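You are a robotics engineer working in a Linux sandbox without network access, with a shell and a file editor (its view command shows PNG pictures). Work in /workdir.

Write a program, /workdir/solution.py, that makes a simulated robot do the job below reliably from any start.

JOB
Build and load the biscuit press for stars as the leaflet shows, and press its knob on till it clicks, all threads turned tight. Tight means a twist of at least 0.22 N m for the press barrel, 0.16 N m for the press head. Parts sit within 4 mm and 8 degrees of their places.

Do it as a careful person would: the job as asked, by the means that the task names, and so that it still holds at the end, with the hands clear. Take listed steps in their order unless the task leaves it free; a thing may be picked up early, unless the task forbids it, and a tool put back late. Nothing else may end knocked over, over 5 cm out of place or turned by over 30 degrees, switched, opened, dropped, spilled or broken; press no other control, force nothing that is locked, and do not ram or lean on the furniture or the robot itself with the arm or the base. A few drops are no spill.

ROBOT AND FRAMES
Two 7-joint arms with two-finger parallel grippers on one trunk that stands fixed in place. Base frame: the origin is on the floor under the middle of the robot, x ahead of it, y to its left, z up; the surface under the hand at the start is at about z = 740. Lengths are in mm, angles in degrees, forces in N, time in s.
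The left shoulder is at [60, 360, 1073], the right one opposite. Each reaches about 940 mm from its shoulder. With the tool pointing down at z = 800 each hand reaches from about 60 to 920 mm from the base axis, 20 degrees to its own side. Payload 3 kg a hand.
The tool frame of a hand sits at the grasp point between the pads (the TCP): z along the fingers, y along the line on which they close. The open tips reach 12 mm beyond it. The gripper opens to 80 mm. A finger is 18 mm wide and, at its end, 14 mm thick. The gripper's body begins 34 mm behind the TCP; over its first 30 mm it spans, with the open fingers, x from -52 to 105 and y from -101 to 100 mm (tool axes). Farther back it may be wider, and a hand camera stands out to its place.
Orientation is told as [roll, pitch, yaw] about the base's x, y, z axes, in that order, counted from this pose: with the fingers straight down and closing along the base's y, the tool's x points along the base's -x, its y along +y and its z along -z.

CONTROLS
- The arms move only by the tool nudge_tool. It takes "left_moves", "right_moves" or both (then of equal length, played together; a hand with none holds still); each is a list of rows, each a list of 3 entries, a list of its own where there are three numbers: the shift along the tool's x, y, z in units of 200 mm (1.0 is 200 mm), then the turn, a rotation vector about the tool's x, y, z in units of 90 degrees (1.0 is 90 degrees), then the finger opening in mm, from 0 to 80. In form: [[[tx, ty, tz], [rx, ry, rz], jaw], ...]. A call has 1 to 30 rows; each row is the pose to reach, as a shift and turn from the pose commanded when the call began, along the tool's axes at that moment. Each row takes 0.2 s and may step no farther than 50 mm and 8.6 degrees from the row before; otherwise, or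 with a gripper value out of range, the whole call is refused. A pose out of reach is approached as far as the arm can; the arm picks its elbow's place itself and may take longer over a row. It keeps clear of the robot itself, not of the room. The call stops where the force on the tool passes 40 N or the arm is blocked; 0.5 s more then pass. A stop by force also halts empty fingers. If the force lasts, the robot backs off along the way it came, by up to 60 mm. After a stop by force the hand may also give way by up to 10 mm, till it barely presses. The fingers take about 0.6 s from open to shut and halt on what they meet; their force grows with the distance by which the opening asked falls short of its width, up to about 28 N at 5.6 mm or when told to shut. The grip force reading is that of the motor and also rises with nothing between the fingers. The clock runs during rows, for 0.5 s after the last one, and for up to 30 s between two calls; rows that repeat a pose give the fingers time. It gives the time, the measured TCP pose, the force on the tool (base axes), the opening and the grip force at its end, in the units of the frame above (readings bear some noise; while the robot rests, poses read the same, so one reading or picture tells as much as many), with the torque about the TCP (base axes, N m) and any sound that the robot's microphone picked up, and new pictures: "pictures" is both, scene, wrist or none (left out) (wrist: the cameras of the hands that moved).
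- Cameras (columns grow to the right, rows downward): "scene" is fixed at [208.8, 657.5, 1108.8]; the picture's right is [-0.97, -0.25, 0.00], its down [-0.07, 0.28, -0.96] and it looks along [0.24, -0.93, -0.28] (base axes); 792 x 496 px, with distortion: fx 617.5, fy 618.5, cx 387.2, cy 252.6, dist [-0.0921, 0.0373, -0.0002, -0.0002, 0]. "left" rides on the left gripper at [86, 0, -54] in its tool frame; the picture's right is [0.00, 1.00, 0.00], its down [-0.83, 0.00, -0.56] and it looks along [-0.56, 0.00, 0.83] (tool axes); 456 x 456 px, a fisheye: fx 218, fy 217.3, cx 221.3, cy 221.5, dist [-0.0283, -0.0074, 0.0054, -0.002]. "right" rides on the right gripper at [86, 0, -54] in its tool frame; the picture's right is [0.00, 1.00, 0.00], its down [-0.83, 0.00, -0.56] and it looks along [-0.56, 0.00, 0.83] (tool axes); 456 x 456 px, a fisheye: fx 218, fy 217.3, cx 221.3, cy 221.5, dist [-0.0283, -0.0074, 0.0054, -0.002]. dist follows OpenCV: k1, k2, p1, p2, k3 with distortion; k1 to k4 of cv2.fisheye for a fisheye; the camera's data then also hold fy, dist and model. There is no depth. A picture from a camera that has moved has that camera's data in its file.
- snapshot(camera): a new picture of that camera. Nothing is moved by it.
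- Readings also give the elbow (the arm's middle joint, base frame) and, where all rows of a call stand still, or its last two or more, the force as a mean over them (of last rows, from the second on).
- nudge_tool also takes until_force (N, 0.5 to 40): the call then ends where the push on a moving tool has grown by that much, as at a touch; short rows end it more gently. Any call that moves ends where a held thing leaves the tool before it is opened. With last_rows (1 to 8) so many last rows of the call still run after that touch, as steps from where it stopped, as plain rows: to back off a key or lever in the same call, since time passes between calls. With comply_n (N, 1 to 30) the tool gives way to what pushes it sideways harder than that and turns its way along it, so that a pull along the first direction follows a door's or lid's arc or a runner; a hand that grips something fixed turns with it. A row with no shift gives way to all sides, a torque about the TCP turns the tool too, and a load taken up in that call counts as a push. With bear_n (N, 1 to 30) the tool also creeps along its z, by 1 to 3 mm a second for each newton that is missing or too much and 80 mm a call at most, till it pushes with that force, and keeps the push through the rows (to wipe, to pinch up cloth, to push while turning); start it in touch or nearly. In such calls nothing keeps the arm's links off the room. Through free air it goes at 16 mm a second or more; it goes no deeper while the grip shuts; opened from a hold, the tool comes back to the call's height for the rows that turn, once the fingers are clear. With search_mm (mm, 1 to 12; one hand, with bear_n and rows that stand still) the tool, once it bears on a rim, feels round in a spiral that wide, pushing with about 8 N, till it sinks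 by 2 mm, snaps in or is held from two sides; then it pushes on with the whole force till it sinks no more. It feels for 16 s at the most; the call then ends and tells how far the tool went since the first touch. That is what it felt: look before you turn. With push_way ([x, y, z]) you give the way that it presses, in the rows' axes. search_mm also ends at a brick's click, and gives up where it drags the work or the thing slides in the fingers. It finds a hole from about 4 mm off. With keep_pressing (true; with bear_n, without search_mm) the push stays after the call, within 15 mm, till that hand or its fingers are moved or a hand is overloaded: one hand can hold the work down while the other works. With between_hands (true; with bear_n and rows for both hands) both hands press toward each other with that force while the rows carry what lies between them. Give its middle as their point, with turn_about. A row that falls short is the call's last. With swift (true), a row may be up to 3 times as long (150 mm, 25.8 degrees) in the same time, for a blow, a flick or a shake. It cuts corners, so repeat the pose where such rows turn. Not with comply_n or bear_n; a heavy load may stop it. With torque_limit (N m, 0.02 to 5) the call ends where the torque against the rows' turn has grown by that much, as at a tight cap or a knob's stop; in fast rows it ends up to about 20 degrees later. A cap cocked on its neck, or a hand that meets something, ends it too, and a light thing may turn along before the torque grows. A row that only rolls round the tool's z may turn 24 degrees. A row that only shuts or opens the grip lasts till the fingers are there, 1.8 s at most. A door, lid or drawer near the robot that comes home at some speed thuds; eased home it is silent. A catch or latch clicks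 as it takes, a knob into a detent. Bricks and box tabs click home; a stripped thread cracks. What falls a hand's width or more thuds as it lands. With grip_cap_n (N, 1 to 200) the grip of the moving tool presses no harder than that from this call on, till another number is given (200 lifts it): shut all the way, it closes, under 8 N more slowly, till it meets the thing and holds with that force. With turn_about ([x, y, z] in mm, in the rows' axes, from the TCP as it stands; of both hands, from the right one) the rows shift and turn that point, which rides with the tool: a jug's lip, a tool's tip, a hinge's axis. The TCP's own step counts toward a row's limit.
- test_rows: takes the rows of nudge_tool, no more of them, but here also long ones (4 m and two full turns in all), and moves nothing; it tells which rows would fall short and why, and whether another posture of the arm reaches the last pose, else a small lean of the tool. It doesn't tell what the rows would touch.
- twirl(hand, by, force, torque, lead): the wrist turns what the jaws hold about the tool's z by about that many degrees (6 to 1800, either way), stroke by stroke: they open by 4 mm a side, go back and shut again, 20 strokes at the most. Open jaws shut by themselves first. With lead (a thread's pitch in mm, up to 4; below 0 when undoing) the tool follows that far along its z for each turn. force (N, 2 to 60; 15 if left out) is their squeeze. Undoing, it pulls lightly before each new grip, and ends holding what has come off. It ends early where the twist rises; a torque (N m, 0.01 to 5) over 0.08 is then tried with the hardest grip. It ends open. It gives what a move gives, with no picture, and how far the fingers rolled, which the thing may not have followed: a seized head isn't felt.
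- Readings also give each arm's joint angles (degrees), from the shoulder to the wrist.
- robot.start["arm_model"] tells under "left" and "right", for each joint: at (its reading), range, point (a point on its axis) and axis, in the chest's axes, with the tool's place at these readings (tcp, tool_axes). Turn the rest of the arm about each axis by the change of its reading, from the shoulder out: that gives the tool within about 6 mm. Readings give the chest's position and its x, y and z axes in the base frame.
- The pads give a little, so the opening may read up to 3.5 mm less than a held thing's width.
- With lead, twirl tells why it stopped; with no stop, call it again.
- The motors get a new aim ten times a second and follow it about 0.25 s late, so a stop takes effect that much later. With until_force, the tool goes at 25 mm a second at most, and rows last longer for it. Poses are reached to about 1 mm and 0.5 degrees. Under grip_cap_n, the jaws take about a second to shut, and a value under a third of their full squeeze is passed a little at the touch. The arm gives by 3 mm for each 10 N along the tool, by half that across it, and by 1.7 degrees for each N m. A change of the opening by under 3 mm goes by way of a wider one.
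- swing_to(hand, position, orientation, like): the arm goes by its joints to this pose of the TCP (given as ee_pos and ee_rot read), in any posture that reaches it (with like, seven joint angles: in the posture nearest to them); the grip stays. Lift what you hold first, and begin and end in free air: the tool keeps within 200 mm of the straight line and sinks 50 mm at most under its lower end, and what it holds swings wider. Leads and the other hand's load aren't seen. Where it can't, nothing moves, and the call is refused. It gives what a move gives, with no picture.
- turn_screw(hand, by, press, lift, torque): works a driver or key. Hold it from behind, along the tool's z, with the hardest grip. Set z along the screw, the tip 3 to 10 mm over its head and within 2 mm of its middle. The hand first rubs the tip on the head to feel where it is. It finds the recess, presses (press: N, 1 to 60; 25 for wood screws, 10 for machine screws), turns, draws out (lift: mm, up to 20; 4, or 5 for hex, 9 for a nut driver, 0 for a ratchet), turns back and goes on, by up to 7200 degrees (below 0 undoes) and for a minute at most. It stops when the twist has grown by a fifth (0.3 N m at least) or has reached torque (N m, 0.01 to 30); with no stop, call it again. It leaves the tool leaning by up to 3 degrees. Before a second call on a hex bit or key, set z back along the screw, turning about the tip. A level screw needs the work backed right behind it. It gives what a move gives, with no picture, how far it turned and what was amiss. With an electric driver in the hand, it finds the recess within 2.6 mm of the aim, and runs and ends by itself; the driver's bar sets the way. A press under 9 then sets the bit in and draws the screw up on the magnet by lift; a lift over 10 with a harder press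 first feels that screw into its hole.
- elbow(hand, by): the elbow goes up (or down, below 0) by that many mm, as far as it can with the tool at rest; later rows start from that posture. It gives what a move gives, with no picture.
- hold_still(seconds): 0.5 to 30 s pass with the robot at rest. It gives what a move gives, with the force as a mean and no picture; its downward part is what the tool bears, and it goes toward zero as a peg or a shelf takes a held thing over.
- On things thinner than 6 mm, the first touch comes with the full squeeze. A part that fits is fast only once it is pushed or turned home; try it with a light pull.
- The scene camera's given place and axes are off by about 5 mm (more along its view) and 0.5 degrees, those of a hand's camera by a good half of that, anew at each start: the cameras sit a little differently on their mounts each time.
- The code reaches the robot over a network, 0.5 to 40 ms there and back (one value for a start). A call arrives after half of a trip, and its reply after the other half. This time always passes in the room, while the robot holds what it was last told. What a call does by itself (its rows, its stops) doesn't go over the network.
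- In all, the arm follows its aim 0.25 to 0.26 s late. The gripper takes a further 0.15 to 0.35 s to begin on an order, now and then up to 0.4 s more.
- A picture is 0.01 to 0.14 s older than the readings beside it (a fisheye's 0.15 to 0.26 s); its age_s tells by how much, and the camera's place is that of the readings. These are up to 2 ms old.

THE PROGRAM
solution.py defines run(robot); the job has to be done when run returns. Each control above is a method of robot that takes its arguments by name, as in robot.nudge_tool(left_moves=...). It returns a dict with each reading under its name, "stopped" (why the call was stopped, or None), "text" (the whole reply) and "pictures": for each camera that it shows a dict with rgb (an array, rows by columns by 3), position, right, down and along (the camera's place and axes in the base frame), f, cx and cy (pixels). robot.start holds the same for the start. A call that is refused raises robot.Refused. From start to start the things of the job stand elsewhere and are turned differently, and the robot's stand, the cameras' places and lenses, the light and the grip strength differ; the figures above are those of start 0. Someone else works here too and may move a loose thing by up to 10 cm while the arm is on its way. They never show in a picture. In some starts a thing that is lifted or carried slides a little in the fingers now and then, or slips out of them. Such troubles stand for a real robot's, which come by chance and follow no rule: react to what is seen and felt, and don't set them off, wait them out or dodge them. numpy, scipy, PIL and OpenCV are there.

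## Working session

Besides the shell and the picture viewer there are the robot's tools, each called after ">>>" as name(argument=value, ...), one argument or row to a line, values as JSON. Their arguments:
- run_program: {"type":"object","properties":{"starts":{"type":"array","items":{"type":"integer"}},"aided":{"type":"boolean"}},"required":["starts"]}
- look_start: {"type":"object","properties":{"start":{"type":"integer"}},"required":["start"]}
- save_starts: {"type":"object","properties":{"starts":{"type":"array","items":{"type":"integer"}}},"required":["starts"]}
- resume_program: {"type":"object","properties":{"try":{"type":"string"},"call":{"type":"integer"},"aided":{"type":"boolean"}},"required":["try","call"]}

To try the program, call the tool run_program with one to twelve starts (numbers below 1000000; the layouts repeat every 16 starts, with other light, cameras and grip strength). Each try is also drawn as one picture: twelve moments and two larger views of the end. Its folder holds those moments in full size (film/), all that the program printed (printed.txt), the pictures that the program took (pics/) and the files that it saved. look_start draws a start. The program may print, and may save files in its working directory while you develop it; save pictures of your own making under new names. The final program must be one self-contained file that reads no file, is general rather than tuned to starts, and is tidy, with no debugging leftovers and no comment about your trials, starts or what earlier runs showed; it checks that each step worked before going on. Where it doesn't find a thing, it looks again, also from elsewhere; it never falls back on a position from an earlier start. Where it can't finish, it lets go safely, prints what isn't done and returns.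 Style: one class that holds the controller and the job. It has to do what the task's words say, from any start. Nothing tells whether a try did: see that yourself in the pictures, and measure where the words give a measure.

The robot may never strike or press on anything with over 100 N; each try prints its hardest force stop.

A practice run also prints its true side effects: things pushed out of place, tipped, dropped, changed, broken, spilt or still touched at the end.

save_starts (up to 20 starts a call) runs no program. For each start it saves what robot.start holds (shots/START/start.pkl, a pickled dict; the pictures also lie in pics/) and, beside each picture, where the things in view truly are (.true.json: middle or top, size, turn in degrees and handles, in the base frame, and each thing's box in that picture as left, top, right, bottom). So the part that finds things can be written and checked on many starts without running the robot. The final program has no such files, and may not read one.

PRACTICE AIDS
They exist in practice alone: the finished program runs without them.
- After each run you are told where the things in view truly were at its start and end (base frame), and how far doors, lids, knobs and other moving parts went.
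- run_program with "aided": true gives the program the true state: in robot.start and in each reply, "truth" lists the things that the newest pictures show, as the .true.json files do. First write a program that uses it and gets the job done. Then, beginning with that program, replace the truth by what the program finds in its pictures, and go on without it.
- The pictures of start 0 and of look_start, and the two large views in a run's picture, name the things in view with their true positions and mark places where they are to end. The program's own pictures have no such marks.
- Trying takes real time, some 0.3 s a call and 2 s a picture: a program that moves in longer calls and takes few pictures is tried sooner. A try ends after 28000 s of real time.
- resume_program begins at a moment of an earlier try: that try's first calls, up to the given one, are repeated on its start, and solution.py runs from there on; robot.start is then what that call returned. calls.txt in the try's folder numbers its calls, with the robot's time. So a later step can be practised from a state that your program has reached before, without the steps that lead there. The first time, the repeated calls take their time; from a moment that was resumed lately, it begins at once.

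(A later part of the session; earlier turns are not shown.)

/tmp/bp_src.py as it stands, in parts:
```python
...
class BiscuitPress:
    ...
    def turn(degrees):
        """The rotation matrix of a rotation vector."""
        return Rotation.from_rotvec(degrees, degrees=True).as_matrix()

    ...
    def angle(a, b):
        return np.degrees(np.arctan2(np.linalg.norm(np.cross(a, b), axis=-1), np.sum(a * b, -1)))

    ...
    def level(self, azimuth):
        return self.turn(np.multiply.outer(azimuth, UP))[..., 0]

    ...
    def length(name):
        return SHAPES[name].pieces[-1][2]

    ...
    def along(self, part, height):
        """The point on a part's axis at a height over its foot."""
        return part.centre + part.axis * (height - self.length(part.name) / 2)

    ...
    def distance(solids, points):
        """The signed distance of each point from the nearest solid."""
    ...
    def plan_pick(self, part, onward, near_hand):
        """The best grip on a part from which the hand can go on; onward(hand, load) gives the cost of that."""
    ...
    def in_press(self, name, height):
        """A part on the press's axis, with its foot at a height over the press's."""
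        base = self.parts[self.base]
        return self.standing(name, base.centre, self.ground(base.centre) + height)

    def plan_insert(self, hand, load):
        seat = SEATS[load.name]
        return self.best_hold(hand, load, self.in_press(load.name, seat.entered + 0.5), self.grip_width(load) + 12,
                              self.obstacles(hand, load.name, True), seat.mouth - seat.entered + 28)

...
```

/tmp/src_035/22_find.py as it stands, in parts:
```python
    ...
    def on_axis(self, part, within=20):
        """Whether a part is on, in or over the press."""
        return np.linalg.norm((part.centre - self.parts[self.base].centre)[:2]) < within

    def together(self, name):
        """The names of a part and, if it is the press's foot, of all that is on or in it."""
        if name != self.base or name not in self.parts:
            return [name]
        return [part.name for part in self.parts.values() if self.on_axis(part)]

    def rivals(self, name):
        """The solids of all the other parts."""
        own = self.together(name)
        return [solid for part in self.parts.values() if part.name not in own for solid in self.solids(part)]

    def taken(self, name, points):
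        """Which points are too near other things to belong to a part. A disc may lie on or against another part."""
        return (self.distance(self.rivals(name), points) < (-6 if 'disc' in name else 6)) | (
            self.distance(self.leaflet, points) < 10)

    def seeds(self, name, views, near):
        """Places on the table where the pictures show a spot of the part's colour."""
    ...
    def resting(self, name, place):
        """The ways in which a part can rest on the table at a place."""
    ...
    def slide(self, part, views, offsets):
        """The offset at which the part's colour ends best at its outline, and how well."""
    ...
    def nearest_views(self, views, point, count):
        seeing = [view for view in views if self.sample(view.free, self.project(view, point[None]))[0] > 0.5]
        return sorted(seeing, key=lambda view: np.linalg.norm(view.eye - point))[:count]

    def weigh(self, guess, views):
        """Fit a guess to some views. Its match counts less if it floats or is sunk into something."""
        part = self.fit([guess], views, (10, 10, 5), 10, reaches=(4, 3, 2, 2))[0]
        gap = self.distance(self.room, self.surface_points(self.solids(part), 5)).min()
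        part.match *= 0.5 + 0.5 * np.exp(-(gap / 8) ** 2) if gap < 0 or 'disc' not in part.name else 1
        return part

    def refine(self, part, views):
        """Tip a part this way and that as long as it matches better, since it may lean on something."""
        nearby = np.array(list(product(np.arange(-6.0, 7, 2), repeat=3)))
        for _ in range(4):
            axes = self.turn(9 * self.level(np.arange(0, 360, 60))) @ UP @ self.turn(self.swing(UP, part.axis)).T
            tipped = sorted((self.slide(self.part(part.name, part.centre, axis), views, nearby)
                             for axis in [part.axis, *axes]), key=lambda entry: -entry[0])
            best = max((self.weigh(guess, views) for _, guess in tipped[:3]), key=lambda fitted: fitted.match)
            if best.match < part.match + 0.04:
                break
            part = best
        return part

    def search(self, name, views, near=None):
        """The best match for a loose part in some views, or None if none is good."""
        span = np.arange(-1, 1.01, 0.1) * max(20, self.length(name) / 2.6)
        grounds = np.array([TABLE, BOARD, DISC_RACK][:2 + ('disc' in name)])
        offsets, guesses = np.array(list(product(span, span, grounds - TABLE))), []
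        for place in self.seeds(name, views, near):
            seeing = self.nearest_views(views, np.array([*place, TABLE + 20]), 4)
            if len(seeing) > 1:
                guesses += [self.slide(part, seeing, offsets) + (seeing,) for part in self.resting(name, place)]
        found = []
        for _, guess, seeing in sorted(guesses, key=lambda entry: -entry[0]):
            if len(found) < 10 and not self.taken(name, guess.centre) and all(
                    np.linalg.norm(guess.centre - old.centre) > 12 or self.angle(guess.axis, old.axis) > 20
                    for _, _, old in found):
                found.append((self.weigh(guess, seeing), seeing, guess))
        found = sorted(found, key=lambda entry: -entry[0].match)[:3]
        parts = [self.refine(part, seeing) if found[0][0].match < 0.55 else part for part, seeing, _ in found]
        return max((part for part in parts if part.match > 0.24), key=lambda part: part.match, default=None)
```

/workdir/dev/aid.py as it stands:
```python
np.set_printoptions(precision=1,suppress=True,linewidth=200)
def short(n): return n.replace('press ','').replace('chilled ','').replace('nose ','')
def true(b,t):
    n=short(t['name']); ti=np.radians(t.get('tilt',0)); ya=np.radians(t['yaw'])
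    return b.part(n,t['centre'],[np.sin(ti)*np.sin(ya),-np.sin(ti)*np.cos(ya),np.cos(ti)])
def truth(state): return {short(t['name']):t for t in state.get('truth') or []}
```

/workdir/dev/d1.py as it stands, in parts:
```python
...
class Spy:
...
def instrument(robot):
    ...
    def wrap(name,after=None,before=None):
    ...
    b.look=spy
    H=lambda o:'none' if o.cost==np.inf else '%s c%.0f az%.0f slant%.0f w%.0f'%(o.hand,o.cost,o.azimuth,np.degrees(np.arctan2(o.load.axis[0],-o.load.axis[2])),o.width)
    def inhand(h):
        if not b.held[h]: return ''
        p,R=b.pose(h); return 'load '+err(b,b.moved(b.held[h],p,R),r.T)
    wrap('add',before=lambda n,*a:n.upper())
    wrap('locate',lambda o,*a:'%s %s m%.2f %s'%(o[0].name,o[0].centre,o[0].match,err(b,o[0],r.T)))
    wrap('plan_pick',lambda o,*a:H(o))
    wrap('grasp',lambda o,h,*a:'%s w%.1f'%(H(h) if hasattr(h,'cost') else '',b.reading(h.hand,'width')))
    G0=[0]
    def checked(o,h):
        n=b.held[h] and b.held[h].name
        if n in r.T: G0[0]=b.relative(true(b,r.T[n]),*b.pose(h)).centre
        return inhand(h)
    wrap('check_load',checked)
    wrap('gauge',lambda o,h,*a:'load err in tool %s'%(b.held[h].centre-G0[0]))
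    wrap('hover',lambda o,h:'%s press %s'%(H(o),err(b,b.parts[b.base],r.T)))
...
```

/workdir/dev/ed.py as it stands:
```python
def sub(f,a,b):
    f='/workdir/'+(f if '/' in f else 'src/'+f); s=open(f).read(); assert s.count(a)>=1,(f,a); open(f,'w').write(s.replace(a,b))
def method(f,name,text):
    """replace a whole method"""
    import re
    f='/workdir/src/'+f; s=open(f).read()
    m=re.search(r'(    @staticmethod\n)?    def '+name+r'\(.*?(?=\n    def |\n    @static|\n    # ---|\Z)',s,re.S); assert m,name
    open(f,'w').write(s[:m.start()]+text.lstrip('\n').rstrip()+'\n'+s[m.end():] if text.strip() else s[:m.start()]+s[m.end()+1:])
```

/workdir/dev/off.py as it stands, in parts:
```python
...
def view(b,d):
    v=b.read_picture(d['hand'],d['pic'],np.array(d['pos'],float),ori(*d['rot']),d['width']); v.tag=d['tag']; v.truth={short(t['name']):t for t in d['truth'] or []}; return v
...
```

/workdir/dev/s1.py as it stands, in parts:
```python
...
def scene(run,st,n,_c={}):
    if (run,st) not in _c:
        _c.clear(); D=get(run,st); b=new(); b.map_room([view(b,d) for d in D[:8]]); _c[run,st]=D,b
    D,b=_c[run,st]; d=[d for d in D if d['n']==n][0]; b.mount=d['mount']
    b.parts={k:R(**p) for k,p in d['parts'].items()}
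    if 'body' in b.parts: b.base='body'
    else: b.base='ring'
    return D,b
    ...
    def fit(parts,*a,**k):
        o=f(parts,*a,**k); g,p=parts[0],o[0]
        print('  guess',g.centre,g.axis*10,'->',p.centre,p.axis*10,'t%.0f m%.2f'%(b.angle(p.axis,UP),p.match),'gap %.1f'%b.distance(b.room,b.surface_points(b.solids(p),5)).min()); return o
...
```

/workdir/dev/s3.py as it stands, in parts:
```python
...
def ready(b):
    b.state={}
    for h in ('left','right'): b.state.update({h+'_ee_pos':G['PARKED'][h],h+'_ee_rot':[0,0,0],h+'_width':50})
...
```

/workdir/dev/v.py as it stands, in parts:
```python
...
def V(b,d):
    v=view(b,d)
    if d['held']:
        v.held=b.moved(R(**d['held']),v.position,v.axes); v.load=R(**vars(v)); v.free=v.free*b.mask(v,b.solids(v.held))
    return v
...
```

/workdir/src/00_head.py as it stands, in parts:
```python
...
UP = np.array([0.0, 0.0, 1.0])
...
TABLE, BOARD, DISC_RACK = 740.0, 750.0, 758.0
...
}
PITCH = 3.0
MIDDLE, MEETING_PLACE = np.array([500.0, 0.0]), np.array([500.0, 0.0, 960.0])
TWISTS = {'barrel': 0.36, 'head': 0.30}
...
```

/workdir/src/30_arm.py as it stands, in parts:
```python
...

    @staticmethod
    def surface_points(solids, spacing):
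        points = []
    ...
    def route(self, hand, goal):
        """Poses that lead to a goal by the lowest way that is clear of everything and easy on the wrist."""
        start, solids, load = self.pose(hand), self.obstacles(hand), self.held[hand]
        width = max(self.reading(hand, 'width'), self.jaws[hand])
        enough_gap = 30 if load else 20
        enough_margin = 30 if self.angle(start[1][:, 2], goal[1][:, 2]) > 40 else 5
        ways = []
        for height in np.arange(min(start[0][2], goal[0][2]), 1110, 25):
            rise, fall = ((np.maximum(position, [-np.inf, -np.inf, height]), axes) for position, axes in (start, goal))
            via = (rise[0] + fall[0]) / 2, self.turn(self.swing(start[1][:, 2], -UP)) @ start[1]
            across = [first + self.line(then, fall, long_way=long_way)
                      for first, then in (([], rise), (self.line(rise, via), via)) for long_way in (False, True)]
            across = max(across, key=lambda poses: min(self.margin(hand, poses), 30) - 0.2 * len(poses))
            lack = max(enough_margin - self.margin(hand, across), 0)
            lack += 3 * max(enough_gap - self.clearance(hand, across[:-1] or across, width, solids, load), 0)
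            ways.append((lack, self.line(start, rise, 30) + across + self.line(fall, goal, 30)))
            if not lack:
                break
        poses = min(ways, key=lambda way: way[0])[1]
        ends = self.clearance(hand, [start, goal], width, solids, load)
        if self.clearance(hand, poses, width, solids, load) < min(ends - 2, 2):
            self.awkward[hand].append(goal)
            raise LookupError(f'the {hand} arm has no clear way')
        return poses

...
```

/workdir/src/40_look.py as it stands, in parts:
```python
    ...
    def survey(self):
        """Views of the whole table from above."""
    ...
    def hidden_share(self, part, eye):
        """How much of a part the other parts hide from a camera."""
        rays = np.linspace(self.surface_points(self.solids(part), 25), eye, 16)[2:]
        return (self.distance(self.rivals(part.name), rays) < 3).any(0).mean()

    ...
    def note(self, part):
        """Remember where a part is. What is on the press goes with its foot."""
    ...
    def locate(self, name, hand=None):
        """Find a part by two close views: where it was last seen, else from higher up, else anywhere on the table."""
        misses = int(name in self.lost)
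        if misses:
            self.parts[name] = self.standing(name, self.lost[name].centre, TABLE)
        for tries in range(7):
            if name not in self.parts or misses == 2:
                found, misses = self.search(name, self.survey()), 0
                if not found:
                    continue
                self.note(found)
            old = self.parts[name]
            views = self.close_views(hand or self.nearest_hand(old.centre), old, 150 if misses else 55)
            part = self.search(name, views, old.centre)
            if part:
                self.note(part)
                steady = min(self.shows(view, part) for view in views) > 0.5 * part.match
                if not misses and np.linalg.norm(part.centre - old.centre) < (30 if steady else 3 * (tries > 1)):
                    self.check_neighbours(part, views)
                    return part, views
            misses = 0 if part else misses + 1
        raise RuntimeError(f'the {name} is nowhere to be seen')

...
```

```bash
cd /workdir; cat > dev/e1.py <<'E'
from ed import *
sub('30_arm.py',"np.arange(min(start[0][2], goal[0][2]), 1110, 25)","np.arange(min(start[0][2], goal[0][2], 1100), 1110, 25)")
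sub('40_look.py',"self.distance(self.rivals(part.name), rays)","self.distance(self.rivals(self.base if self.on_axis(part) else part.name), rays)")
sub('22_find.py',"""        return np.linalg.norm((part.centre - self.parts[self.base].centre)[:2]) < within""",
"""        return self.base in self.parts and np.linalg.norm((part.centre - self.parts[self.base].centre)[:2]) < within""")
sub('dev/d1.py',"wrap('grasp',lambda o,h,*a:","wrap('grasp',lambda o,h,*a,**k:")
sub('00_head.py',"PITCH = 3.0\n","""# How a fallen part can be caught in the press's mouth: a height on the part, where on the press that is, and its tilts
CATCHES = {'barrel': (0, 22, [8]), 'green dough': (20, 138, [15, 45, 90]), 'pink dough': (20, 138, [15, 45, 90]),
           'piston': (6, 113, [52])}
PITCH = 3.0
NEARBY = np.array(list(product(np.arange(-6.0, 7, 2), repeat=3)))
""")
sub('22_find.py',"""        nearby = np.array(list(product(np.arange(-6.0, 7, 2), repeat=3)))
""","")
sub('22_find.py',"views, nearby)","views, NEARBY)")
sub('22_find.py',"""    @staticmethod
    def two_ended""",'''    def caught(self, name):
        """The ways in which a part can hang in the press's mouth after a mishap."""
        if not self.troubles or name not in CATCHES or self.base not in self.parts:
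            return []
        own, height, tilts = CATCHES[name]
        pivot = self.along(self.in_press(name, height), 0)
        axes = [self.turn(tilt * self.level(azimuth)) @ UP for tilt, azimuth in product(tilts, range(0, 360, 12))]
        return [self.part(name, pivot + (self.length(name) / 2 - own) * axis, axis) for axis in axes]

    def in_mouth(self, part):
        return any(np.linalg.norm(way.centre - part.centre) < 15 for way in self.caught(part.name))

    @staticmethod
    def two_ended''')
sub('22_find.py',"""        part.match *= 0.5 + 0.5 * np.exp(-(gap / 8) ** 2) if gap < 0 or 'disc' not in part.name else 1
""","""        if gap < 0 or not ('disc' in part.name or self.in_mouth(part)):
            part.match *= 0.5 + 0.5 * np.exp(-(gap / 8) ** 2)
""")
method('22_find.py','search','''
    def search(self, name, views, near=None):
        """The best match for a loose part in some views, or None if none is good."""
        span = np.arange(-1, 1.01, 0.1) * max(20, self.length(name) / 2.6)
        grounds = np.array([TABLE, BOARD, DISC_RACK][:2 + ('disc' in name)])
        around = np.array(list(product(span, span, grounds - TABLE)))
        trials = [(np.array([*place, TABLE + 20]), list(self.resting(name, place)), around)
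                  for place in self.seeds(name, views, near)]
        guesses, found = [], []
        for point, ways, offsets in trials + [(way.centre, [way], NEARBY) for way in self.caught(name)]:
            seeing = self.nearest_views(views, point, 4)
            guesses += [self.slide(way, seeing, offsets) + (seeing,) for way in ways if len(seeing) > 1]
        for _, guess, seeing in sorted(guesses, key=lambda entry: -entry[0]):
            if len(found) < 10 and (not self.taken(name, guess.centre) or self.in_mouth(guess)) and all(
                    np.linalg.norm(guess.centre - old.centre) > 12 or self.angle(guess.axis, old.axis) > 20
                    for _, _, old in found):
                found.append((self.weigh(guess, seeing), seeing, guess))
        found = sorted(found, key=lambda entry: -entry[0].match)[:3]
        parts = [self.refine(part, seeing) if found[0][0].match < 0.55 else part for part, seeing, _ in found]
        return max((part for part in parts if part.match > 0.24), key=lambda part: part.match, default=None)
''')
method('40_look.py','check_neighbours','''
    def check_neighbours(self, name, views):
        """Look for the other things in sight again if they aren't where they were."""
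        inside = set(self.together(self.base)) - {self.base}
        for other in [part for part in self.parts.values() if part.name not in inside | {name}]:
            seeing = [view for view in self.nearest_views(views, other.centre, 4)
                      if np.linalg.norm(view.eye - other.centre) < 400]
            if len(seeing) > 1 and self.fit([other], seeing, 3, 3, reaches=(4, 3, 2))[0].match < 0.2:
                found = self.search(other.name, seeing, other.centre)
                if found and found.match > 0.35:
                    self.note(found)

    def seek(self, name, views, near=None):
        """Search for a part, which may lie where another was that it has pushed away."""
        part = self.search(name, views, near)
        if not part:
            self.check_neighbours(name, views)
        return part or self.search(name, views, near)
''')
sub('40_look.py',"self.search(name, self.survey()), 0","self.seek(name, self.survey()), 0")
sub('40_look.py',"part = self.search(name, views, old.centre)","part = self.seek(name, views, old.centre)")
sub('40_look.py',"self.check_neighbours(part, views)","self.check_neighbours(name, views)")
E
cd dev; python3 e1.py; cat > t1.py <<'E'
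from s1 import *
for st,ns,name in ((162,(466,468),'head'),(163,(331,333),'piston'),(174,(530,532),'piston')):
    D,b=scene('036',st,ns[1]); vs=[V(b,d) for d in D if d['n'] in ns]; b.troubles=1; t=time.time(); tr=vs[1].truth[name]
    p=b.seek(name,vs,b.parts[name].centre); print(st,p and (p.centre-tr['centre'],b.angle(p.axis,UP),p.match),time.time()-t,b.parts['knob'].centre)
    if name=='piston':
        s=b.fit([b.in_press(name,94)],vs,4,6,reaches=(4,3,2,2))[0]; print('   upright',s.match,b.angle(s.axis,UP),s.centre-b.in_press(name,94).centre)
        from s3 import ready,H
        ready(b); b.note(p); print(H(b.plan_pick(p,lambda hand,load:b.plan_insert(hand,load).cost,'right')))
import re
for run,sts in (('036',(160,161,162,164,165,166,167,168,169,171)),('033',(4,5,7,9,10,14))):
  for st in sts:
    ns=[int(l.split()[0]) for l in open(f'../runs/{run}_start{st}/log.txt') if 'inspect piston' in l]
    for n in ns:
        D,b=scene(run,st,n); vs=[V(b,d) for d in D if d['n']<=n][-3:]
        out=[]
        for use in (vs[:2],vs):
            s=b.fit([b.in_press('piston',94)],use,4,6,reaches=(4,3,2,2))[0]; out.append('%.2f %.0f %s'%(s.match,b.angle(s.axis,UP),s.centre-b.in_press('piston',94).centre))
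        print(run,st,out)
E
python3 t1.py
```

```text
162 (array([ 1.1,  1. , -1.6]), np.float64(177.403907338625), np.float64(0.6461467031417922)) 1.537710189819336 [ 681.1 -115.9  759.9]
163 (array([4.6, 6.5, 8. ]), np.float64(52.12346812978835), np.float64(0.2554813450973817)) 1.839435338973999 [ 589.8 -100.7  755.5]
   upright 0.12465744921274981 1.2776541027687576 [-0.7 -0.7 -0.1]
left c18 az200 slant0 w34 h76
174 (array([-8. , -4.3,  8.3]), np.float64(52.55059864873206), np.float64(0.29185977540247376)) 2.419855833053589 [ 697.5 -290.6  754.5]
   upright 0.14659075400837387 0.6338405619830604 [-0.8  0.2 -2.6]
left c18 az70 slant0 w34 h76
036 160 ['0.24 0 [-0.  -0.3 -0.8]', '0.25 0 [-0.3 -0.5 -0. ]']
036 161 ['0.20 0 [-0.2  0.4 -1.5]', '0.22 0 [-0.6  0.3 -0.6]']
036 162 ['0.18 0 [ 0.5  1.1 -1.6]', '0.16 0 [ 0.1  1.3 -1. ]']
036 164 ['0.14 0 [ 0.4 -0.1 -0.3]', '0.13 0 [ 0.4 -0.  -0.4]']
036 165 ['0.20 0 [ 0.4 -0.7 -0.5]', '0.20 0 [ 0.4 -0.7 -0.4]']
036 166 ['0.21 1 [ 0.1  0.5 -1.7]', '0.21 1 [-0.1  1.  -0.6]']
036 167 ['0.31 1 [ 0.3 -0.4 -0.8]', '0.31 0 [-0.2 -0.8  0.3]']
036 168 ['0.21 0 [ 1.2 -0.1 -2.9]', '0.20 0 [ 1.  -0.3 -2.2]']
036 169 ['0.22 1 [ 0.1  0.9 -1.4]', '0.25 1 [-0.1  1.  -0.7]']
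036 171 ['0.29 0 [-0.5  0.2 -1.3]', '0.30 1 [-0.8  0.1 -0.5]']
033 4 ['0.16 1 [ 0.7 -0.8  0.6]', '0.15 1 [ 0.4 -1.   1. ]']
033 5 ['0.23 1 [-0.1 -0.  -1.4]', '0.25 0 [-0.4  0.2 -0.4]']
033 9 ['0.25 1 [-0.3  0.2 -0.8]', '0.27 1 [-0.3  0.2 -0.6]']
033 14 ['0.27 0 [ 0.   0.8 -2.3]', '0.26 0 [-0.   0.9 -1.9]']
```

```bash
cd /workdir; ls; ls src dev; wc -l src/*.py; cat dev/mk.sh; cat dev/d1.py; cat dev/d3.py
```

```text
__pycache__
dev
pics
runs
shots
solution.py
src
start0
tmp
dev:
aid.py
base.py
c1.py
c2.py
cam.py
cat.py
cls.py
col.py
d1.py
d2.py
d3.py
d4.py
data.py
e1.py
e2.py
e3.py
e4.py
e5.py
e6.py
e7.py
ed.py
fk.py
g1.py
h1.py
h2.py
h3.py
kin.py
lay.py
m1.py
mem.py
mk.sh
mv.py
off.py
p1.py
r1.py
s1.py
s2.py
s3.py
t1.py
t10.py
t11.py
t12.py
t13.py
t14.py
t2.py
t3.py
t4.py
t5.py
t6.py
t7.py
t8.py
t9.py
v.py

src:
00_head.py
05_init.py
10_geo.py
20_vis.py
22_find.py
30_arm.py
40_look.py
50_grip.py
60_screw.py
70_job.py
90_run.py
   81 src/00_head.py
   14 src/05_init.py
   78 src/10_geo.py
  170 src/20_vis.py
  167 src/22_find.py
  235 src/30_arm.py
  157 src/40_look.py
  272 src/50_grip.py
  138 src/60_screw.py
  206 src/70_job.py
    4 src/90_run.py
 1522 total
#!/bin/bash
# usage: mk.sh [dev scripts]  -> solution.py
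cd /workdir
if [ -n "$1" ]; then cat src/[0-8]*.py > solution.py; printf '\n\n' >> solution.py; cat dev/aid.py >> solution.py; for f in "$@"; do cat dev/$f >> solution.py; done; else cat src/*.py | grep -v '# dev$' > solution.py; fi
python3 -m py_compile solution.py
import sys,pickle,functools,traceback
CAP=1500
class Spy:
    """logs; in aided runs compares with the truth"""
    def __init__(s,robot):
        s.robot=robot; s.n=0; s.T={}; s.start=robot.start; s.Refused=robot.Refused; s.prev=None; s.keys=0
    def __getattr__(s,name):
        f=getattr(s.robot,name)
        def call(**kw):
            r=f(**kw); s.n+=1; s.T.update(truth(r)); s.last=r
            for l in r['text'].split('\n'):
                if 'heard' in l or 'left the' in l or 'slip' in l: print('   !!',s.n,l[:150])
            if name=='nudge_tool':
                for h in HANDS:
                    if h+'_moves' in kw and s.prev:
                        p,R=BiscuitPress.pose(Record(reading=lambda hh,w:np.array(s.prev[hh+'_'+w],float)),h); row=kw[h+'_moves'][-1]
                        q,Q=BiscuitPress.pose(Record(reading=lambda hh,w:np.array(r[hh+'_'+w],float)),h)
                        e=np.linalg.norm(p+R@np.array(row[0])*200-q); a=np.degrees(Rotation.from_matrix(Q.T@R@BiscuitPress.turn(np.array(row[1])*90)).magnitude())
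                        if r['stopped'] and kw.get('until_force')==5: print('   !!',s.n,'met',h,'%.0f before'%e,q,r[h+'_contact_force'],r[h+'_moment'],r['stopped'][:90])
                        if (e>8 or a>4 or r['stopped']) and not kw.keys()&{'until_force','torque_limit'}: print('   !!',s.n,'short',h,'%.0f %.0f'%(e,a),q,r[h+'_ee_rot'],r[h+'_joint angles'],str(r['stopped'])[:120])
            s.prev=r
            if r['time']>CAP: raise SystemError('dev time cap')
            return r
        return call
def err(b,p,T):
    n={'body':'ring'}.get(p.name,p.name)
    if n not in T: return '?'
    t=true(b,T[n]); c=b.along(p,12) if p.name=='body' else p.centre
    return '%s t%.0f/%.0f'%(c-t.centre,b.angle(p.axis,UP),T[n].get('tilt',0))
def instrument(robot):
    r=Spy(robot); b=BiscuitPress(r); b.D=D=[]; depth=[0]; tag=['']
    def wrap(name,after=None,before=None):
        f=getattr(b,name)
        def g(*a,**k):
            if before: print('%4d %5.0f'%(r.n,b.state['time']),name,before(*a,**k))
            old=tag[0]; tag[0]=old+'/'+name
            try: out=f(*a,**k)
            except (KeyError,IndexError,ValueError): traceback.print_exc(file=sys.stdout); raise
            finally: tag[0]=old
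            if after: print('%4d %5.0f'%(r.n,b.state['time']),' ',name,after(out,*a,**k))
            return out
        setattr(b,name,g)
    look=b.look
    def spy(h):
        v=look(h); s=b.state
        D.append(dict(tag=tag[0],n=r.n,hand=h,pic=s['pictures'][h],pos=s[h+'_ee_pos'],rot=s[h+'_ee_rot'],width=s[h+'_width'],truth=s.get('truth'),held=b.held[h] and vars(b.held[h]).copy(),mount=dict(b.mount),parts={n:vars(p).copy() for n,p in b.parts.items()})); return v
    b.look=spy
    H=lambda o:'none' if o.cost==np.inf else '%s c%.0f az%.0f slant%.0f w%.0f'%(o.hand,o.cost,o.azimuth,np.degrees(np.arctan2(o.load.axis[0],-o.load.axis[2])),o.width)
    def inhand(h):
        if not b.held[h]: return ''
        p,R=b.pose(h); return 'load '+err(b,b.moved(b.held[h],p,R),r.T)
    wrap('add',before=lambda n,*a:n.upper())
    wrap('locate',lambda o,*a:'%s %s m%.2f %s'%(o[0].name,o[0].centre,o[0].match,err(b,o[0],r.T)))
    wrap('plan_pick',lambda o,*a:H(o))
    wrap('grasp',lambda o,h,*a,**k:'%s w%.1f'%(H(h) if hasattr(h,'cost') else '',b.reading(h.hand,'width')))
    G0=[0]
    def checked(o,h):
        n=b.held[h] and b.held[h].name
        if n in r.T: G0[0]=b.relative(true(b,r.T[n]),*b.pose(h)).centre
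        return inhand(h)
    wrap('check_load',checked)
    wrap('gauge',lambda o,h,*a:'load err in tool %s'%(b.held[h].centre-G0[0]))
    wrap('hover',lambda o,h:'%s press %s'%(H(o),err(b,b.parts[b.base],r.T)))
    wrap('lower',lambda o,h,p,*a:'foot %.1f aim err %s F%s M%s'%(o-740,b.moved(b.held[h],*b.pose(h)).centre[:2]-p.centre[:2],b.reading(h,'contact_force'),np.round(b.reading(h,'moment')*100)))
    wrap('inspect',lambda o,n,*a:'%s %s press %s truth %s'%(n,o,err(b,b.parts[b.base],r.T),n in r.T and (r.T[n]['centre'],r.T[n]['tilt'])))
    wrap('stroke',lambda o,p,s,e,*a,**k:'%.0f->%.0f went %.0f z%.1f F%s Mz %.2f %.2f'%(s,e,o,b.pose('right')[0][2],b.reading('right','contact_force'),b.reading('right','moment')[2],b.reading('left','moment')[2]))
    wrap('tighten',lambda o,*a:'turned %.0f'%o)
    wrap('workplace',lambda o:o.centre)
    for n in ('take_stock','screw_barrel','screw_head','set_down','hand_over','rearrange','survey','press_home'): wrap(n,before=lambda *a,**k:'')
    return b
def guarded(b,job):
    out=sys.stdout; sys.stdout=log=open('log.txt','w',buffering=1); end='DONE'
    try: job()
    except Exception: end=' | '.join(l.strip() for l in traceback.format_exc().split('\n') if l.startswith(('  File','Look','Runt')) and ', in g' not in l or 'Error' in l).replace('File "solution.py", ','')
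    finally:
        print(end); log.close(); sys.stdout=out; pickle.dump(b.D,open('data.pkl','wb'))
        print(end[-300:]); print(''.join(l[:90].rstrip()+'\n' for l in open('log.txt') if l.startswith(('Trying','Giving','Not done')))[:400])
def run(robot):
    b=instrument(robot)
    guarded(b,b.work)
CAP=2600
def run(robot):
    """practice only: let carried parts fall on purpose, to exercise the recovery"""
    b=instrument(robot); rng=np.random.default_rng(int(abs(sum(robot.start['left_ee_pos'])*1000+sum(robot.start['left_contact_force'])*100)))
    todo={n for n in ('star disc','barrel','body','green dough','pink dough','piston','head','knob') if rng.random()<{'star disc':.3,'body':.25,'green dough':.3,'pink dough':.3}.get(n,.6)}
    travel=b.travel
    def dropping(hand,position,axes):
        if b.held[hand] and b.held[hand].name in todo and not b.held[b.other(hand)]:
            name=b.held[hand].name; todo.discard(name)
            poses=b.route(hand,(np.array(position,float),axes)); k=int(rng.integers(1,max(min(len(poses)-1,15),2)))
            rows=b.rows(hand,b.line(b.pose(hand),poses[0])+poses[1:k+2]); w=min(float(b.reading(hand,'width'))+14,80)
            for r in rows[hand+'_moves'][-3:]: r[2]=w
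            b.state=b.robot.nudge_tool(**rows); b.lost[name],b.held[hand]=b.load(hand),None
            b.set_jaws(hand,w); b.set_jaws(hand,SHUT); print('   DROP',name,b.lost[name].centre)
            raise LookupError(f'the {name} was let fall')
        travel(hand,position,axes)
    b.travel=dropping
    guarded(b,b.work)
```

```bash
cd /workdir; cat src/00_head.py src/05_init.py src/10_geo.py src/20_vis.py
```

```text
"""Build and load the biscuit press for stars, as its leaflet shows.

Lengths are in mm, angles in degrees, forces in N and twists in N m. Every
part is a stack of round pieces, found by matching its outline in the pictures
of the hand cameras. A solid is (centre, frame, size, rounding), with size
(radius, half length) for a cylinder and three half edges for a box.
"""
from functools import partial
from itertools import product
from types import SimpleNamespace as Record

import cv2
import numpy as np
from scipy import ndimage
from scipy.spatial.transform import Rotation

UP = np.array([0.0, 0.0, 1.0])
TOOL_DOWN = np.diag([-1.0, 1.0, -1.0])
HANDS = {'left': 1, 'right': -1}
TABLE, BOARD, DISC_RACK = 740.0, 750.0, 758.0
OPEN, SHUT, FINGERTIP = 80.0, 0.0, 12.0
CAMERA = np.array([86.0, 0.0, -54.0])
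PARKED = {'left': np.array([400.0, 520.0, 1060.0]), 'right': np.array([560.0, -390.0, 1040.0])}

# log(red / green) and log(green / blue), counted from those of the table's wood
HUES = {'wood': (0, 0), 'teal': (-.42, -.42), 'green': (-.47, .14), 'pink': (.21, -.42), 'red': (.8, -.22),
        'rose': (.5, -.29), 'yellow': (.03, .7), 'blue': (-.64, -.76), 'purple': (.1, -.92),
        'pale': (-.19, -.32)}

# pieces: (radius, bottom, top, rounding); rims: (radius, height, the end it is seen from);
# tilts: how the part can come to rest; grips: (height over the foot, depth beyond the TCP), the best first;
# slant: the best angle between the fingers and the part's axis
DISC = dict(pieces=[(24.5, 0, 6, 2)], rims=[], tilts=[0, 55], grips=[(4.5, 10.5)], slant=0)
DOUGH = dict(pieces=[(20.5, 0, 40, 3.6)], rims=[], tilts=[0, 90], grips=[(31, 5)], slant=0)
SHAPES = {
    'star disc': Record(hues=['yellow'], **DISC),
    'cross disc': Record(hues=['blue'], **DISC),
    'bar disc': Record(hues=['purple'], **DISC),
    'green dough': Record(hues=['green'], **DOUGH),
    'pink dough': Record(hues=['pink'], **DOUGH),
    'head': Record(hues=['red', 'rose'], pieces=[(29, 0, 18, 1), (11, 18, 26, 1)],
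                   rims=[(6.7, 26, 1), (9.3, 11.6, -1)], tilts=[0, 90, 156, 180],
                   grips=[(13.3, 4.4), (9, 4)], slant=45),
    'knob': Record(hues=['dark'], pieces=[(12, 0, 16, .5), (18, 16, 26, 1.5), (13, 24, 30, 3)], rims=[],
                   tilts=[0, 70, 125, 180], grips=[(21, 4), (21, 8)], slant=0),
    'barrel': Record(hues=['pale'], pieces=[(25, 0, 110, .5)], rims=[],
                     tilts=[0, 90], grips=[(97, 2), (75, 5), (45, 5), (13, 2)], slant=0),
    'piston': Record(hues=['pale'], pieces=[(21, 0, 12, .5), (6, 12, 85, .5), (4, 85, 97, .5)], rims=[(21, 12, 1)],
                     tilts=[0, 100], grips=[(74, 2), (55, 7), (6, 4)], slant=0),
    'ring': Record(hues=['pale'], pieces=[(29, 0, 24, .5)], rims=[(29, 24, 1)],
                   tilts=[0], grips=[(17, 3)], slant=0),
    'body': Record(hues=['pale', 'green', 'pink', 'yellow'], pieces=[(29, 0, 24, .5), (25, 24, 124, .5)],
                   rims=[(29, 24, 1), (25, 124, 1)], tilts=[0, 90], grips=[(111, 2), (85, 5), (13, 4)], slant=0),
}

# The leaflet's order. Heights of a part's foot over the press's: where it is above all that it could meet,
# below which it has surely entered, where it comes to rest, and where it ends when screwed or pressed home.
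SEATS = {
    'star disc': Record(inner=True, mouth=24, entered=21, rest=8, home=8),
    'barrel': Record(inner=False, mouth=24, entered=22, rest=20, home=14),
    'green dough': Record(inner=True, mouth=124, entered=112, rest=14, home=14),
    'pink dough': Record(inner=True, mouth=124, entered=112, rest=54, home=54),
    'piston': Record(inner=True, mouth=124, entered=100, rest=94, home=94),
    'head': Record(inner=False, mouth=191, entered=121, rest=118, home=112),
    'knob': Record(inner=False, mouth=191, entered=186, rest=179, home=179),
}
# How a fallen part can be caught in the press's mouth: a height on the part, where on the press that is, and its tilts
CATCHES = {'barrel': (0, 22, [8]), 'green dough': (20, 138, [15, 45, 90]), 'pink dough': (20, 138, [15, 45, 90]),
           'piston': (6, 113, [52])}
PITCH = 3.0
NEARBY = np.array(list(product(np.arange(-6.0, 7, 2), repeat=3)))
MIDDLE, MEETING_PLACE = np.array([500.0, 0.0]), np.array([500.0, 0.0, 960.0])
TWISTS = {'barrel': 0.36, 'head': 0.30}
LEAFLET = Record(width=420, length=328, lean=36)
CELL = 4.0
GRID = np.stack(np.meshgrid(np.arange(240, 1300, CELL), np.arange(-900, 760, CELL), indexing='ij'), -1)


class BiscuitPress:
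    """The controller of both arms, and the job."""

    def __init__(self, robot):
        self.robot, self.state = robot, robot.start
        self.jaws = dict.fromkeys(HANDS, OPEN)
        self.held = dict.fromkeys(HANDS)  # each hand's load, in tool axes
        self.mount = {hand: np.zeros(6) for hand in HANDS}
        self.awkward = {hand: [] for hand in HANDS}  # poses that an arm failed to get to
        self.wood, self.last_view = {}, {}
        self.parts, self.lost = {}, {}
        self.base, self.troubles = 'ring', 0
        self.table, self.boards, self.leaflet = None, [], []
        self.room = [self.box([-2000, -2000, 0], [2000, 2000, TABLE])]
        self.trunk = [self.box([-200, -300, 0], [115, 300, 1150])]
        self.body_points = self.surface_points(self.body_solids(), 12)

    # ------------------------------------------------------------ geometry

    @staticmethod
    def unit(v):
        return v / np.maximum(np.linalg.norm(v, axis=-1, keepdims=True), 1e-9)

    @staticmethod
    def turn(degrees):
        """The rotation matrix of a rotation vector."""
        return Rotation.from_rotvec(degrees, degrees=True).as_matrix()

    @staticmethod
    def angle(a, b):
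        return np.degrees(np.arctan2(np.linalg.norm(np.cross(a, b), axis=-1), np.sum(a * b, -1)))

    def swing(self, a, b):
        """The shortest rotation vector that takes direction a to b."""
        return self.unit(np.cross(a, b) + 1e-7 * np.cross(a, [1, 2, 0])) * self.angle(a, b)

    def level(self, azimuth):
        return self.turn(np.multiply.outer(azimuth, UP))[..., 0]

    def aim(self, azimuth, tilt):
        """Tool axes with the fingers tilted towards an azimuth; the camera is on top if tilt > 0."""
        return self.turn((azimuth + 180) * UP) @ self.turn([0, tilt, 0]) @ TOOL_DOWN

    @staticmethod
    def length(name):
        return SHAPES[name].pieces[-1][2]

    def part(self, name, centre, axis=UP):
        return Record(name=name, centre=np.array(centre, float), axis=self.unit(np.array(axis, float)))

    def standing(self, name, place, foot):
        return self.part(name, [place[0], place[1], foot + self.length(name) / 2])

    def moved(self, part, position, axes):
        """A part given in a frame, told in that frame's parent."""
        return self.part(part.name, position + axes @ part.centre, axes @ part.axis)

    def relative(self, part, position, axes):
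        return self.moved(part, -axes.T @ position, axes.T)

    def along(self, part, height):
        """The point on a part's axis at a height over its foot."""
        return part.centre + part.axis * (height - self.length(part.name) / 2)

    def lowest(self, part):
        slant = np.hypot(*part.axis[:2])
        return min(self.along(part, end)[2] - (radius - edge) * slant - edge
                   for radius, bottom, top, edge in SHAPES[part.name].pieces for end in (bottom + edge, top - edge))

    def solids(self, part):
        frame = self.turn(self.swing(UP, part.axis))
        return [(self.along(part, (bottom + top) / 2), frame, np.array([radius, (top - bottom) / 2]), edge)
                for radius, bottom, top, edge in SHAPES[part.name].pieces]

    @staticmethod
    def box(low, high, frame=np.eye(3), origin=0.0):
        low, high = np.array(low, float), np.array(high, float)
        return origin + frame @ (low + high) / 2, frame, np.abs(high - low) / 2, 0.0

    @staticmethod
    def placed(solids, position, axes):
        return [(position + axes @ centre, axes @ frame, size, edge) for centre, frame, size, edge in solids]

    @staticmethod
    def distance(solids, points):
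        """The signed distance of each point from the nearest solid."""
        nearest = np.full(points.shape[:-1], 1e4)
        for centre, frame, size, edge in solids:
            q = np.abs((points - centre) @ frame)
            if len(size) == 2:
                q = np.stack([np.hypot(q[..., 0], q[..., 1]), q[..., 2]], -1)
            q = q - size + edge
            nearest = np.minimum(nearest, np.linalg.norm(np.maximum(q, 0), axis=-1) + np.minimum(q.max(-1), 0) - edge)
        return nearest

    # ------------------------------------------------------------ pictures

    def read_picture(self, hand, picture, position, axes, width):
        """A view: the picture, its camera, each pixel's share of each hue and the pixels free of the hand."""
        rgb = cv2.GaussianBlur(picture['rgb'].astype(np.float32), (0, 0), 0.6)
        log = np.log(rgb + 4)
        hue, light = np.dstack([log[..., 0] - log[..., 1], log[..., 1] - log[..., 2]]), log.mean(2)
        view = Record(hand=hand, picture=picture, rgb=rgb, position=position, axes=axes)
        self.place_camera(view)
        view.free = self.free_pixels(view, width)
        if hand not in self.wood:
            seen = hue[(view.free > 0) & (hue[..., 0] > 0.05) & (light > 3.3)]
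            self.wood[hand] = np.array([np.median(seen[:, 0]), np.percentile(seen[:, 1], 75)])
            for _ in range(5):
                self.wood[hand] = np.median(seen[np.linalg.norm(seen - self.wood[hand], axis=1) < 0.08], 0)
        far = np.array([((hue - np.float32(self.wood[hand] + own)) ** 2).sum(-1) for own in HUES.values()])
        share = np.exp((far.min(0) - far) / 0.025)
        hues = dict(zip(HUES, share / share.sum(0)))
        ground = (far[:2].min(0) < 0.008) & (view.free > 0)
        usual = np.median(light[ground if ground.sum() > 300 else view.free > 0])
        dark = np.clip((usual - light - 0.4) / 0.25, 0, 1)
        hues.update(dark=hues['pale'] * dark, pale=hues['pale'] * (1 - dark), ground=ground)
        view.hues = {name: np.uint8(255 * share) for name, share in hues.items()}
        return view

    def place_camera(self, view):
        """Correct the given camera pose by what is known of the camera's seat on its mount."""
        given = np.array([view.picture[key] for key in ('right', 'down', 'along')], float).T
        view.eye = np.array(view.picture['position'], float) + given @ self.mount[view.hand][:3]
        view.frame = given @ self.turn(self.mount[view.hand][3:])

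    @staticmethod
    def project(view, points):
        q, lens = (points - view.eye) @ view.frame, view.picture
        radius = np.maximum(np.hypot(q[..., 0], q[..., 1]), 1e-9)
        off = np.minimum(np.arctan2(radius, q[..., 2]), 1.5)
        scale = off * np.polyval([*lens['dist'][::-1], 1], off * off) / radius
        return np.stack([lens['f'] * q[..., 0] * scale + lens['cx'], lens['fy'] * q[..., 1] * scale + lens['cy']], -1)

    @staticmethod
    def sample(image, pixels):
        grid = pixels.reshape(len(pixels), -1, 2).astype(np.float32)
        return cv2.remap(image, grid, None, cv2.INTER_LINEAR).reshape(pixels.shape[:-1] + image.shape[2:])

    def mask(self, view, solids):
        """1 where a picture is clear of some solids, else 0."""
        hidden = np.zeros(view.rgb.shape[:2], np.uint8)
        for solid in solids:
            pixels = self.project(view, self.surface_points([solid], 30))
            cv2.fillConvexPoly(hidden, cv2.convexHull(pixels.round().astype(np.int32)), 1)
        return 1 - cv2.dilate(hidden, np.ones((7, 7))).astype(np.float32)

    def free_pixels(self, view, width):
        free = self.mask(view, self.placed(self.finger_solids(width), view.position, view.axes))
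        rows, columns = np.indices(free.shape)
        palm = self.project(view, view.position + np.linspace([19, -130, -33], [19, 130, -33], 27) @ view.axes.T)
        inside = np.hypot(columns - view.picture['cx'], rows - view.picture['cy']) < len(free) / 2 - 12
        return free * inside * (rows < np.interp(columns, *palm.T) - 4)

    def finger_solids(self, width):
        return [self.box([-thick, side * (width / 2 + inner), back], [thick, side * (width / 2 + outer), front])
                for side in (-1, 1)
                for thick, inner, outer, back, front in ((9, 0, 14, -10, 12), (10, 2, 21, -20, -8),
                                                         (11, 6, 28, -36, -18))]

    def outline(self, part, eye, spacing):
        """Points on the edges that a part shows to a camera, their outward normals, and which are on its contour."""
        shape, foot = SHAPES[part.name], self.along(part, 0)
        near = self.unit(np.cross(np.cross(part.axis, eye - foot) + 1e-6, part.axis))
        frame = np.array([near, np.cross(part.axis, near), part.axis])
        eye = frame @ (eye - foot)
        marks = []  # azimuth, radius, height, the end it is on, rounding, piece
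        for index, (radius, bottom, top, edge) in enumerate(shape.pieces):
            radius, bottom, top = radius - edge, bottom + edge, top - edge
            graze = np.arccos(radius / max(eye[0], radius))
            round_ = np.linspace(-np.pi, np.pi, int(6.3 * radius / spacing) + 4, endpoint=False)
            for height, end in ((bottom, -1), (top, 1)):
                shown = (np.abs(round_) > graze) == (end * (eye[2] - height) > 0)
                marks += [(azimuth, radius, height, end, edge, index) for azimuth in round_[shown]]
            count = int((top - bottom) * eye[0] / np.linalg.norm(eye) / spacing) if graze else 0
            marks += [(way * graze, radius, height, 0, edge, index)
                      for way in (-1, 1) for height in np.linspace(bottom, top, count + 2)[1:-1]]
        for radius, height, end in shape.rims:
            if end * (eye[2] - height) >= 0:
                round_ = np.linspace(-np.pi, np.pi, int(6.3 * radius / spacing) + 4, endpoint=False)
                marks += [(azimuth, radius, height, 1e-3, 0, -1) for azimuth in round_]
        azimuth, radius, height, end, edge, piece = np.array(marks).T
        out = np.stack([np.cos(azimuth), np.sin(azimuth), 0 * azimuth], 1)
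        points = radius[:, None] * out + height[:, None] * UP
        ray = self.unit(points - eye)
        normals = self.unit(np.cross(np.where(end[:, None] == 0, UP, np.cross(UP, out)), ray))
        normals *= np.sign(np.sum(normals * (out + end[:, None] * UP), 1, keepdims=True))
        points += edge[:, None] * normals
        shown = np.ones(len(points), bool)
        for index, (radius, bottom, top, edge) in enumerate(shape.pieces if len(shape.pieces) > 1 else ()):
            levels = np.linspace(bottom + edge / 2, top - edge / 2, int(top - bottom) // 3 + 2)
            slope = ray[:, :2] / np.copysign(np.maximum(np.abs(ray[:, 2:]), 0.1), ray[:, 2:])
            passing = points[:, None, :2] + slope[:, None] * (levels - points[:, 2:])[..., None]
            shown &= (piece == index) | (piece < 0) | (np.linalg.norm(passing, axis=-1).min(1) > radius + 0.5)
        return foot + points[shown] @ frame, normals[shown] @ frame, piece[shown] >= 0

    @staticmethod
    def evidence(view, hues):
        """How much each pixel looks like one of some hues, from 0 to 1."""
        return sum(view.hues[hue] for hue in hues) * np.float32(1 / 255)

    def edges(self, part, view, reach):
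        """Outline points and normals, the shift in mm to the picture's edge within reach pixels, and a weight."""
        points, normals, contour = self.outline(part, view.eye, 2.0)
        pixel = np.linalg.norm(points - view.eye, axis=1) / view.picture['f']
        steps = np.arange(-reach - 3, reach + 3.1, 0.5)
        pixels = self.project(view, points[:, None] + normals[:, None] * (pixel[:, None] * steps)[..., None])
        rgb, like = self.sample(view.rgb, pixels), self.sample(self.evidence(view, SHAPES[part.name].hues), pixels)
        own = self.unit((rgb * like[..., None] ** 2).sum((0, 1)))
        change = (rgb[:, 2:] - rgb[:, :-2])[:, 4:-4] / np.sqrt(rgb.mean((1, 2)) + 10)[:, None, None]
        slope = np.linalg.norm(change - 0.85 * (change @ own)[..., None] * own, axis=-1)
        contrast = np.clip(like[:, :-10] + like[:, 2:-8] - like[:, 8:-2] - like[:, 10:], 0, 2) / 2
        liking = np.sqrt(slope) * (0.2 + contrast) * np.exp(-0.5 * (steps[5:-5] / reach) ** 2)
        peak = (slope[:, 1:-1] >= slope[:, :-2]) & (slope[:, 1:-1] > slope[:, 2:])
        best, rows = (liking[:, 1:-1] * peak).argmax(1) + 1, np.arange(len(points))
        before, top, after = (slope[rows, best + k] for k in (-1, 0, 1))
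        shift = steps[5:-5][best] + 0.25 * np.clip((after - before) / np.maximum(2 * top - before - after, 1e-6), -1, 1)
        seen = self.sample(view.free, pixels[:, len(steps) // 2]) > 0.99
        weight = peak.any(1) * np.clip(top / 0.5, 0, 1) * np.where(contour, 0.2 + 0.8 * contrast[rows, best], 1)
        return Record(points=points[seen], normals=normals[seen], shift=(shift * pixel)[seen],
                      pixel=pixel[seen], weight=weight[seen])

    def fit(self, parts, views, play, lean, frame=np.eye(3), reaches=(6, 4, 3, 2, 2), mounts=False):
        """Move parts (and, if asked, the camera mounts) till their outlines lie on the pictures' edges.

        play and lean tell how far they may shift along the frame's axes and tilt about them.
        """
        first = [self.part(part.name, part.centre, part.axis) for part in parts]
        parts = [self.part(part.name, part.centre, part.axis) for part in parts]
        size = 6 * len(parts) + 12
        stiff = np.r_[np.tile(np.r_[np.ones(3) * play, np.ones(3) * lean], len(parts)), np.tile([3] * 3 + [0.4] * 3, 2)] ** -2.0
        for reach in reaches:
            rows, shifts, weights = [], [], []
            for (index, part), view in product(enumerate(parts), views):
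                edge = self.edges(part, view, reach)
                row, at = np.zeros((len(edge.shift), size)), size - 9 - 3 * HANDS[view.hand]
                row[:, 6 * index:6 * index + 3] = edge.normals @ frame
                row[:, 6 * index + 3:6 * index + 6] = np.radians(np.cross(edge.points - part.centre, edge.normals)) @ frame
                if mounts:
                    row[:, at:at + 3] = -edge.normals @ view.frame
                    row[:, at + 3:at + 6] = -np.radians(np.cross(edge.points - view.eye, edge.normals)) @ view.frame
                rows.append(row / edge.pixel[:, None])
                shifts.append(edge.shift / edge.pixel)
                weights.append(edge.weight)
            owner = np.repeat(np.repeat(np.arange(len(parts)), len(views)), [len(row) for row in rows])
            rows, shifts, weights = np.concatenate(rows), np.concatenate(shifts), np.concatenate(weights)
            gone = np.concatenate([np.r_[(new.centre - old.centre) @ frame, self.swing(old.axis, new.axis) @ frame]
                                   for old, new in zip(first, parts)] + [self.mount[hand] for hand in HANDS])
            step = np.zeros(size)
            for scale in (reach / 2, reach / 3, reach / 4):
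                trust = weights / (1 + ((shifts - rows @ step) / scale) ** 2) ** 2
                step = np.linalg.solve((rows.T * trust) @ rows + np.diag(stiff), (rows.T * trust) @ shifts - stiff * gone)
            for index, part in enumerate(parts):
                part.centre = part.centre + frame @ step[6 * index:6 * index + 3]
                part.axis = self.turn(frame @ step[6 * index + 3:6 * index + 6]) @ part.axis
                mine = owner == index
                part.support = np.sum((weights * np.exp(-((shifts - rows @ step) / 0.8) ** 2))[mine])
                part.match = part.support / (mine.sum() + 10)
            if mounts:
                for hand, change in zip(HANDS, step[-12:].reshape(2, 6)):
                    self.mount[hand] = self.mount[hand] + change
                for view in views:
                    self.place_camera(view)
        return parts
```

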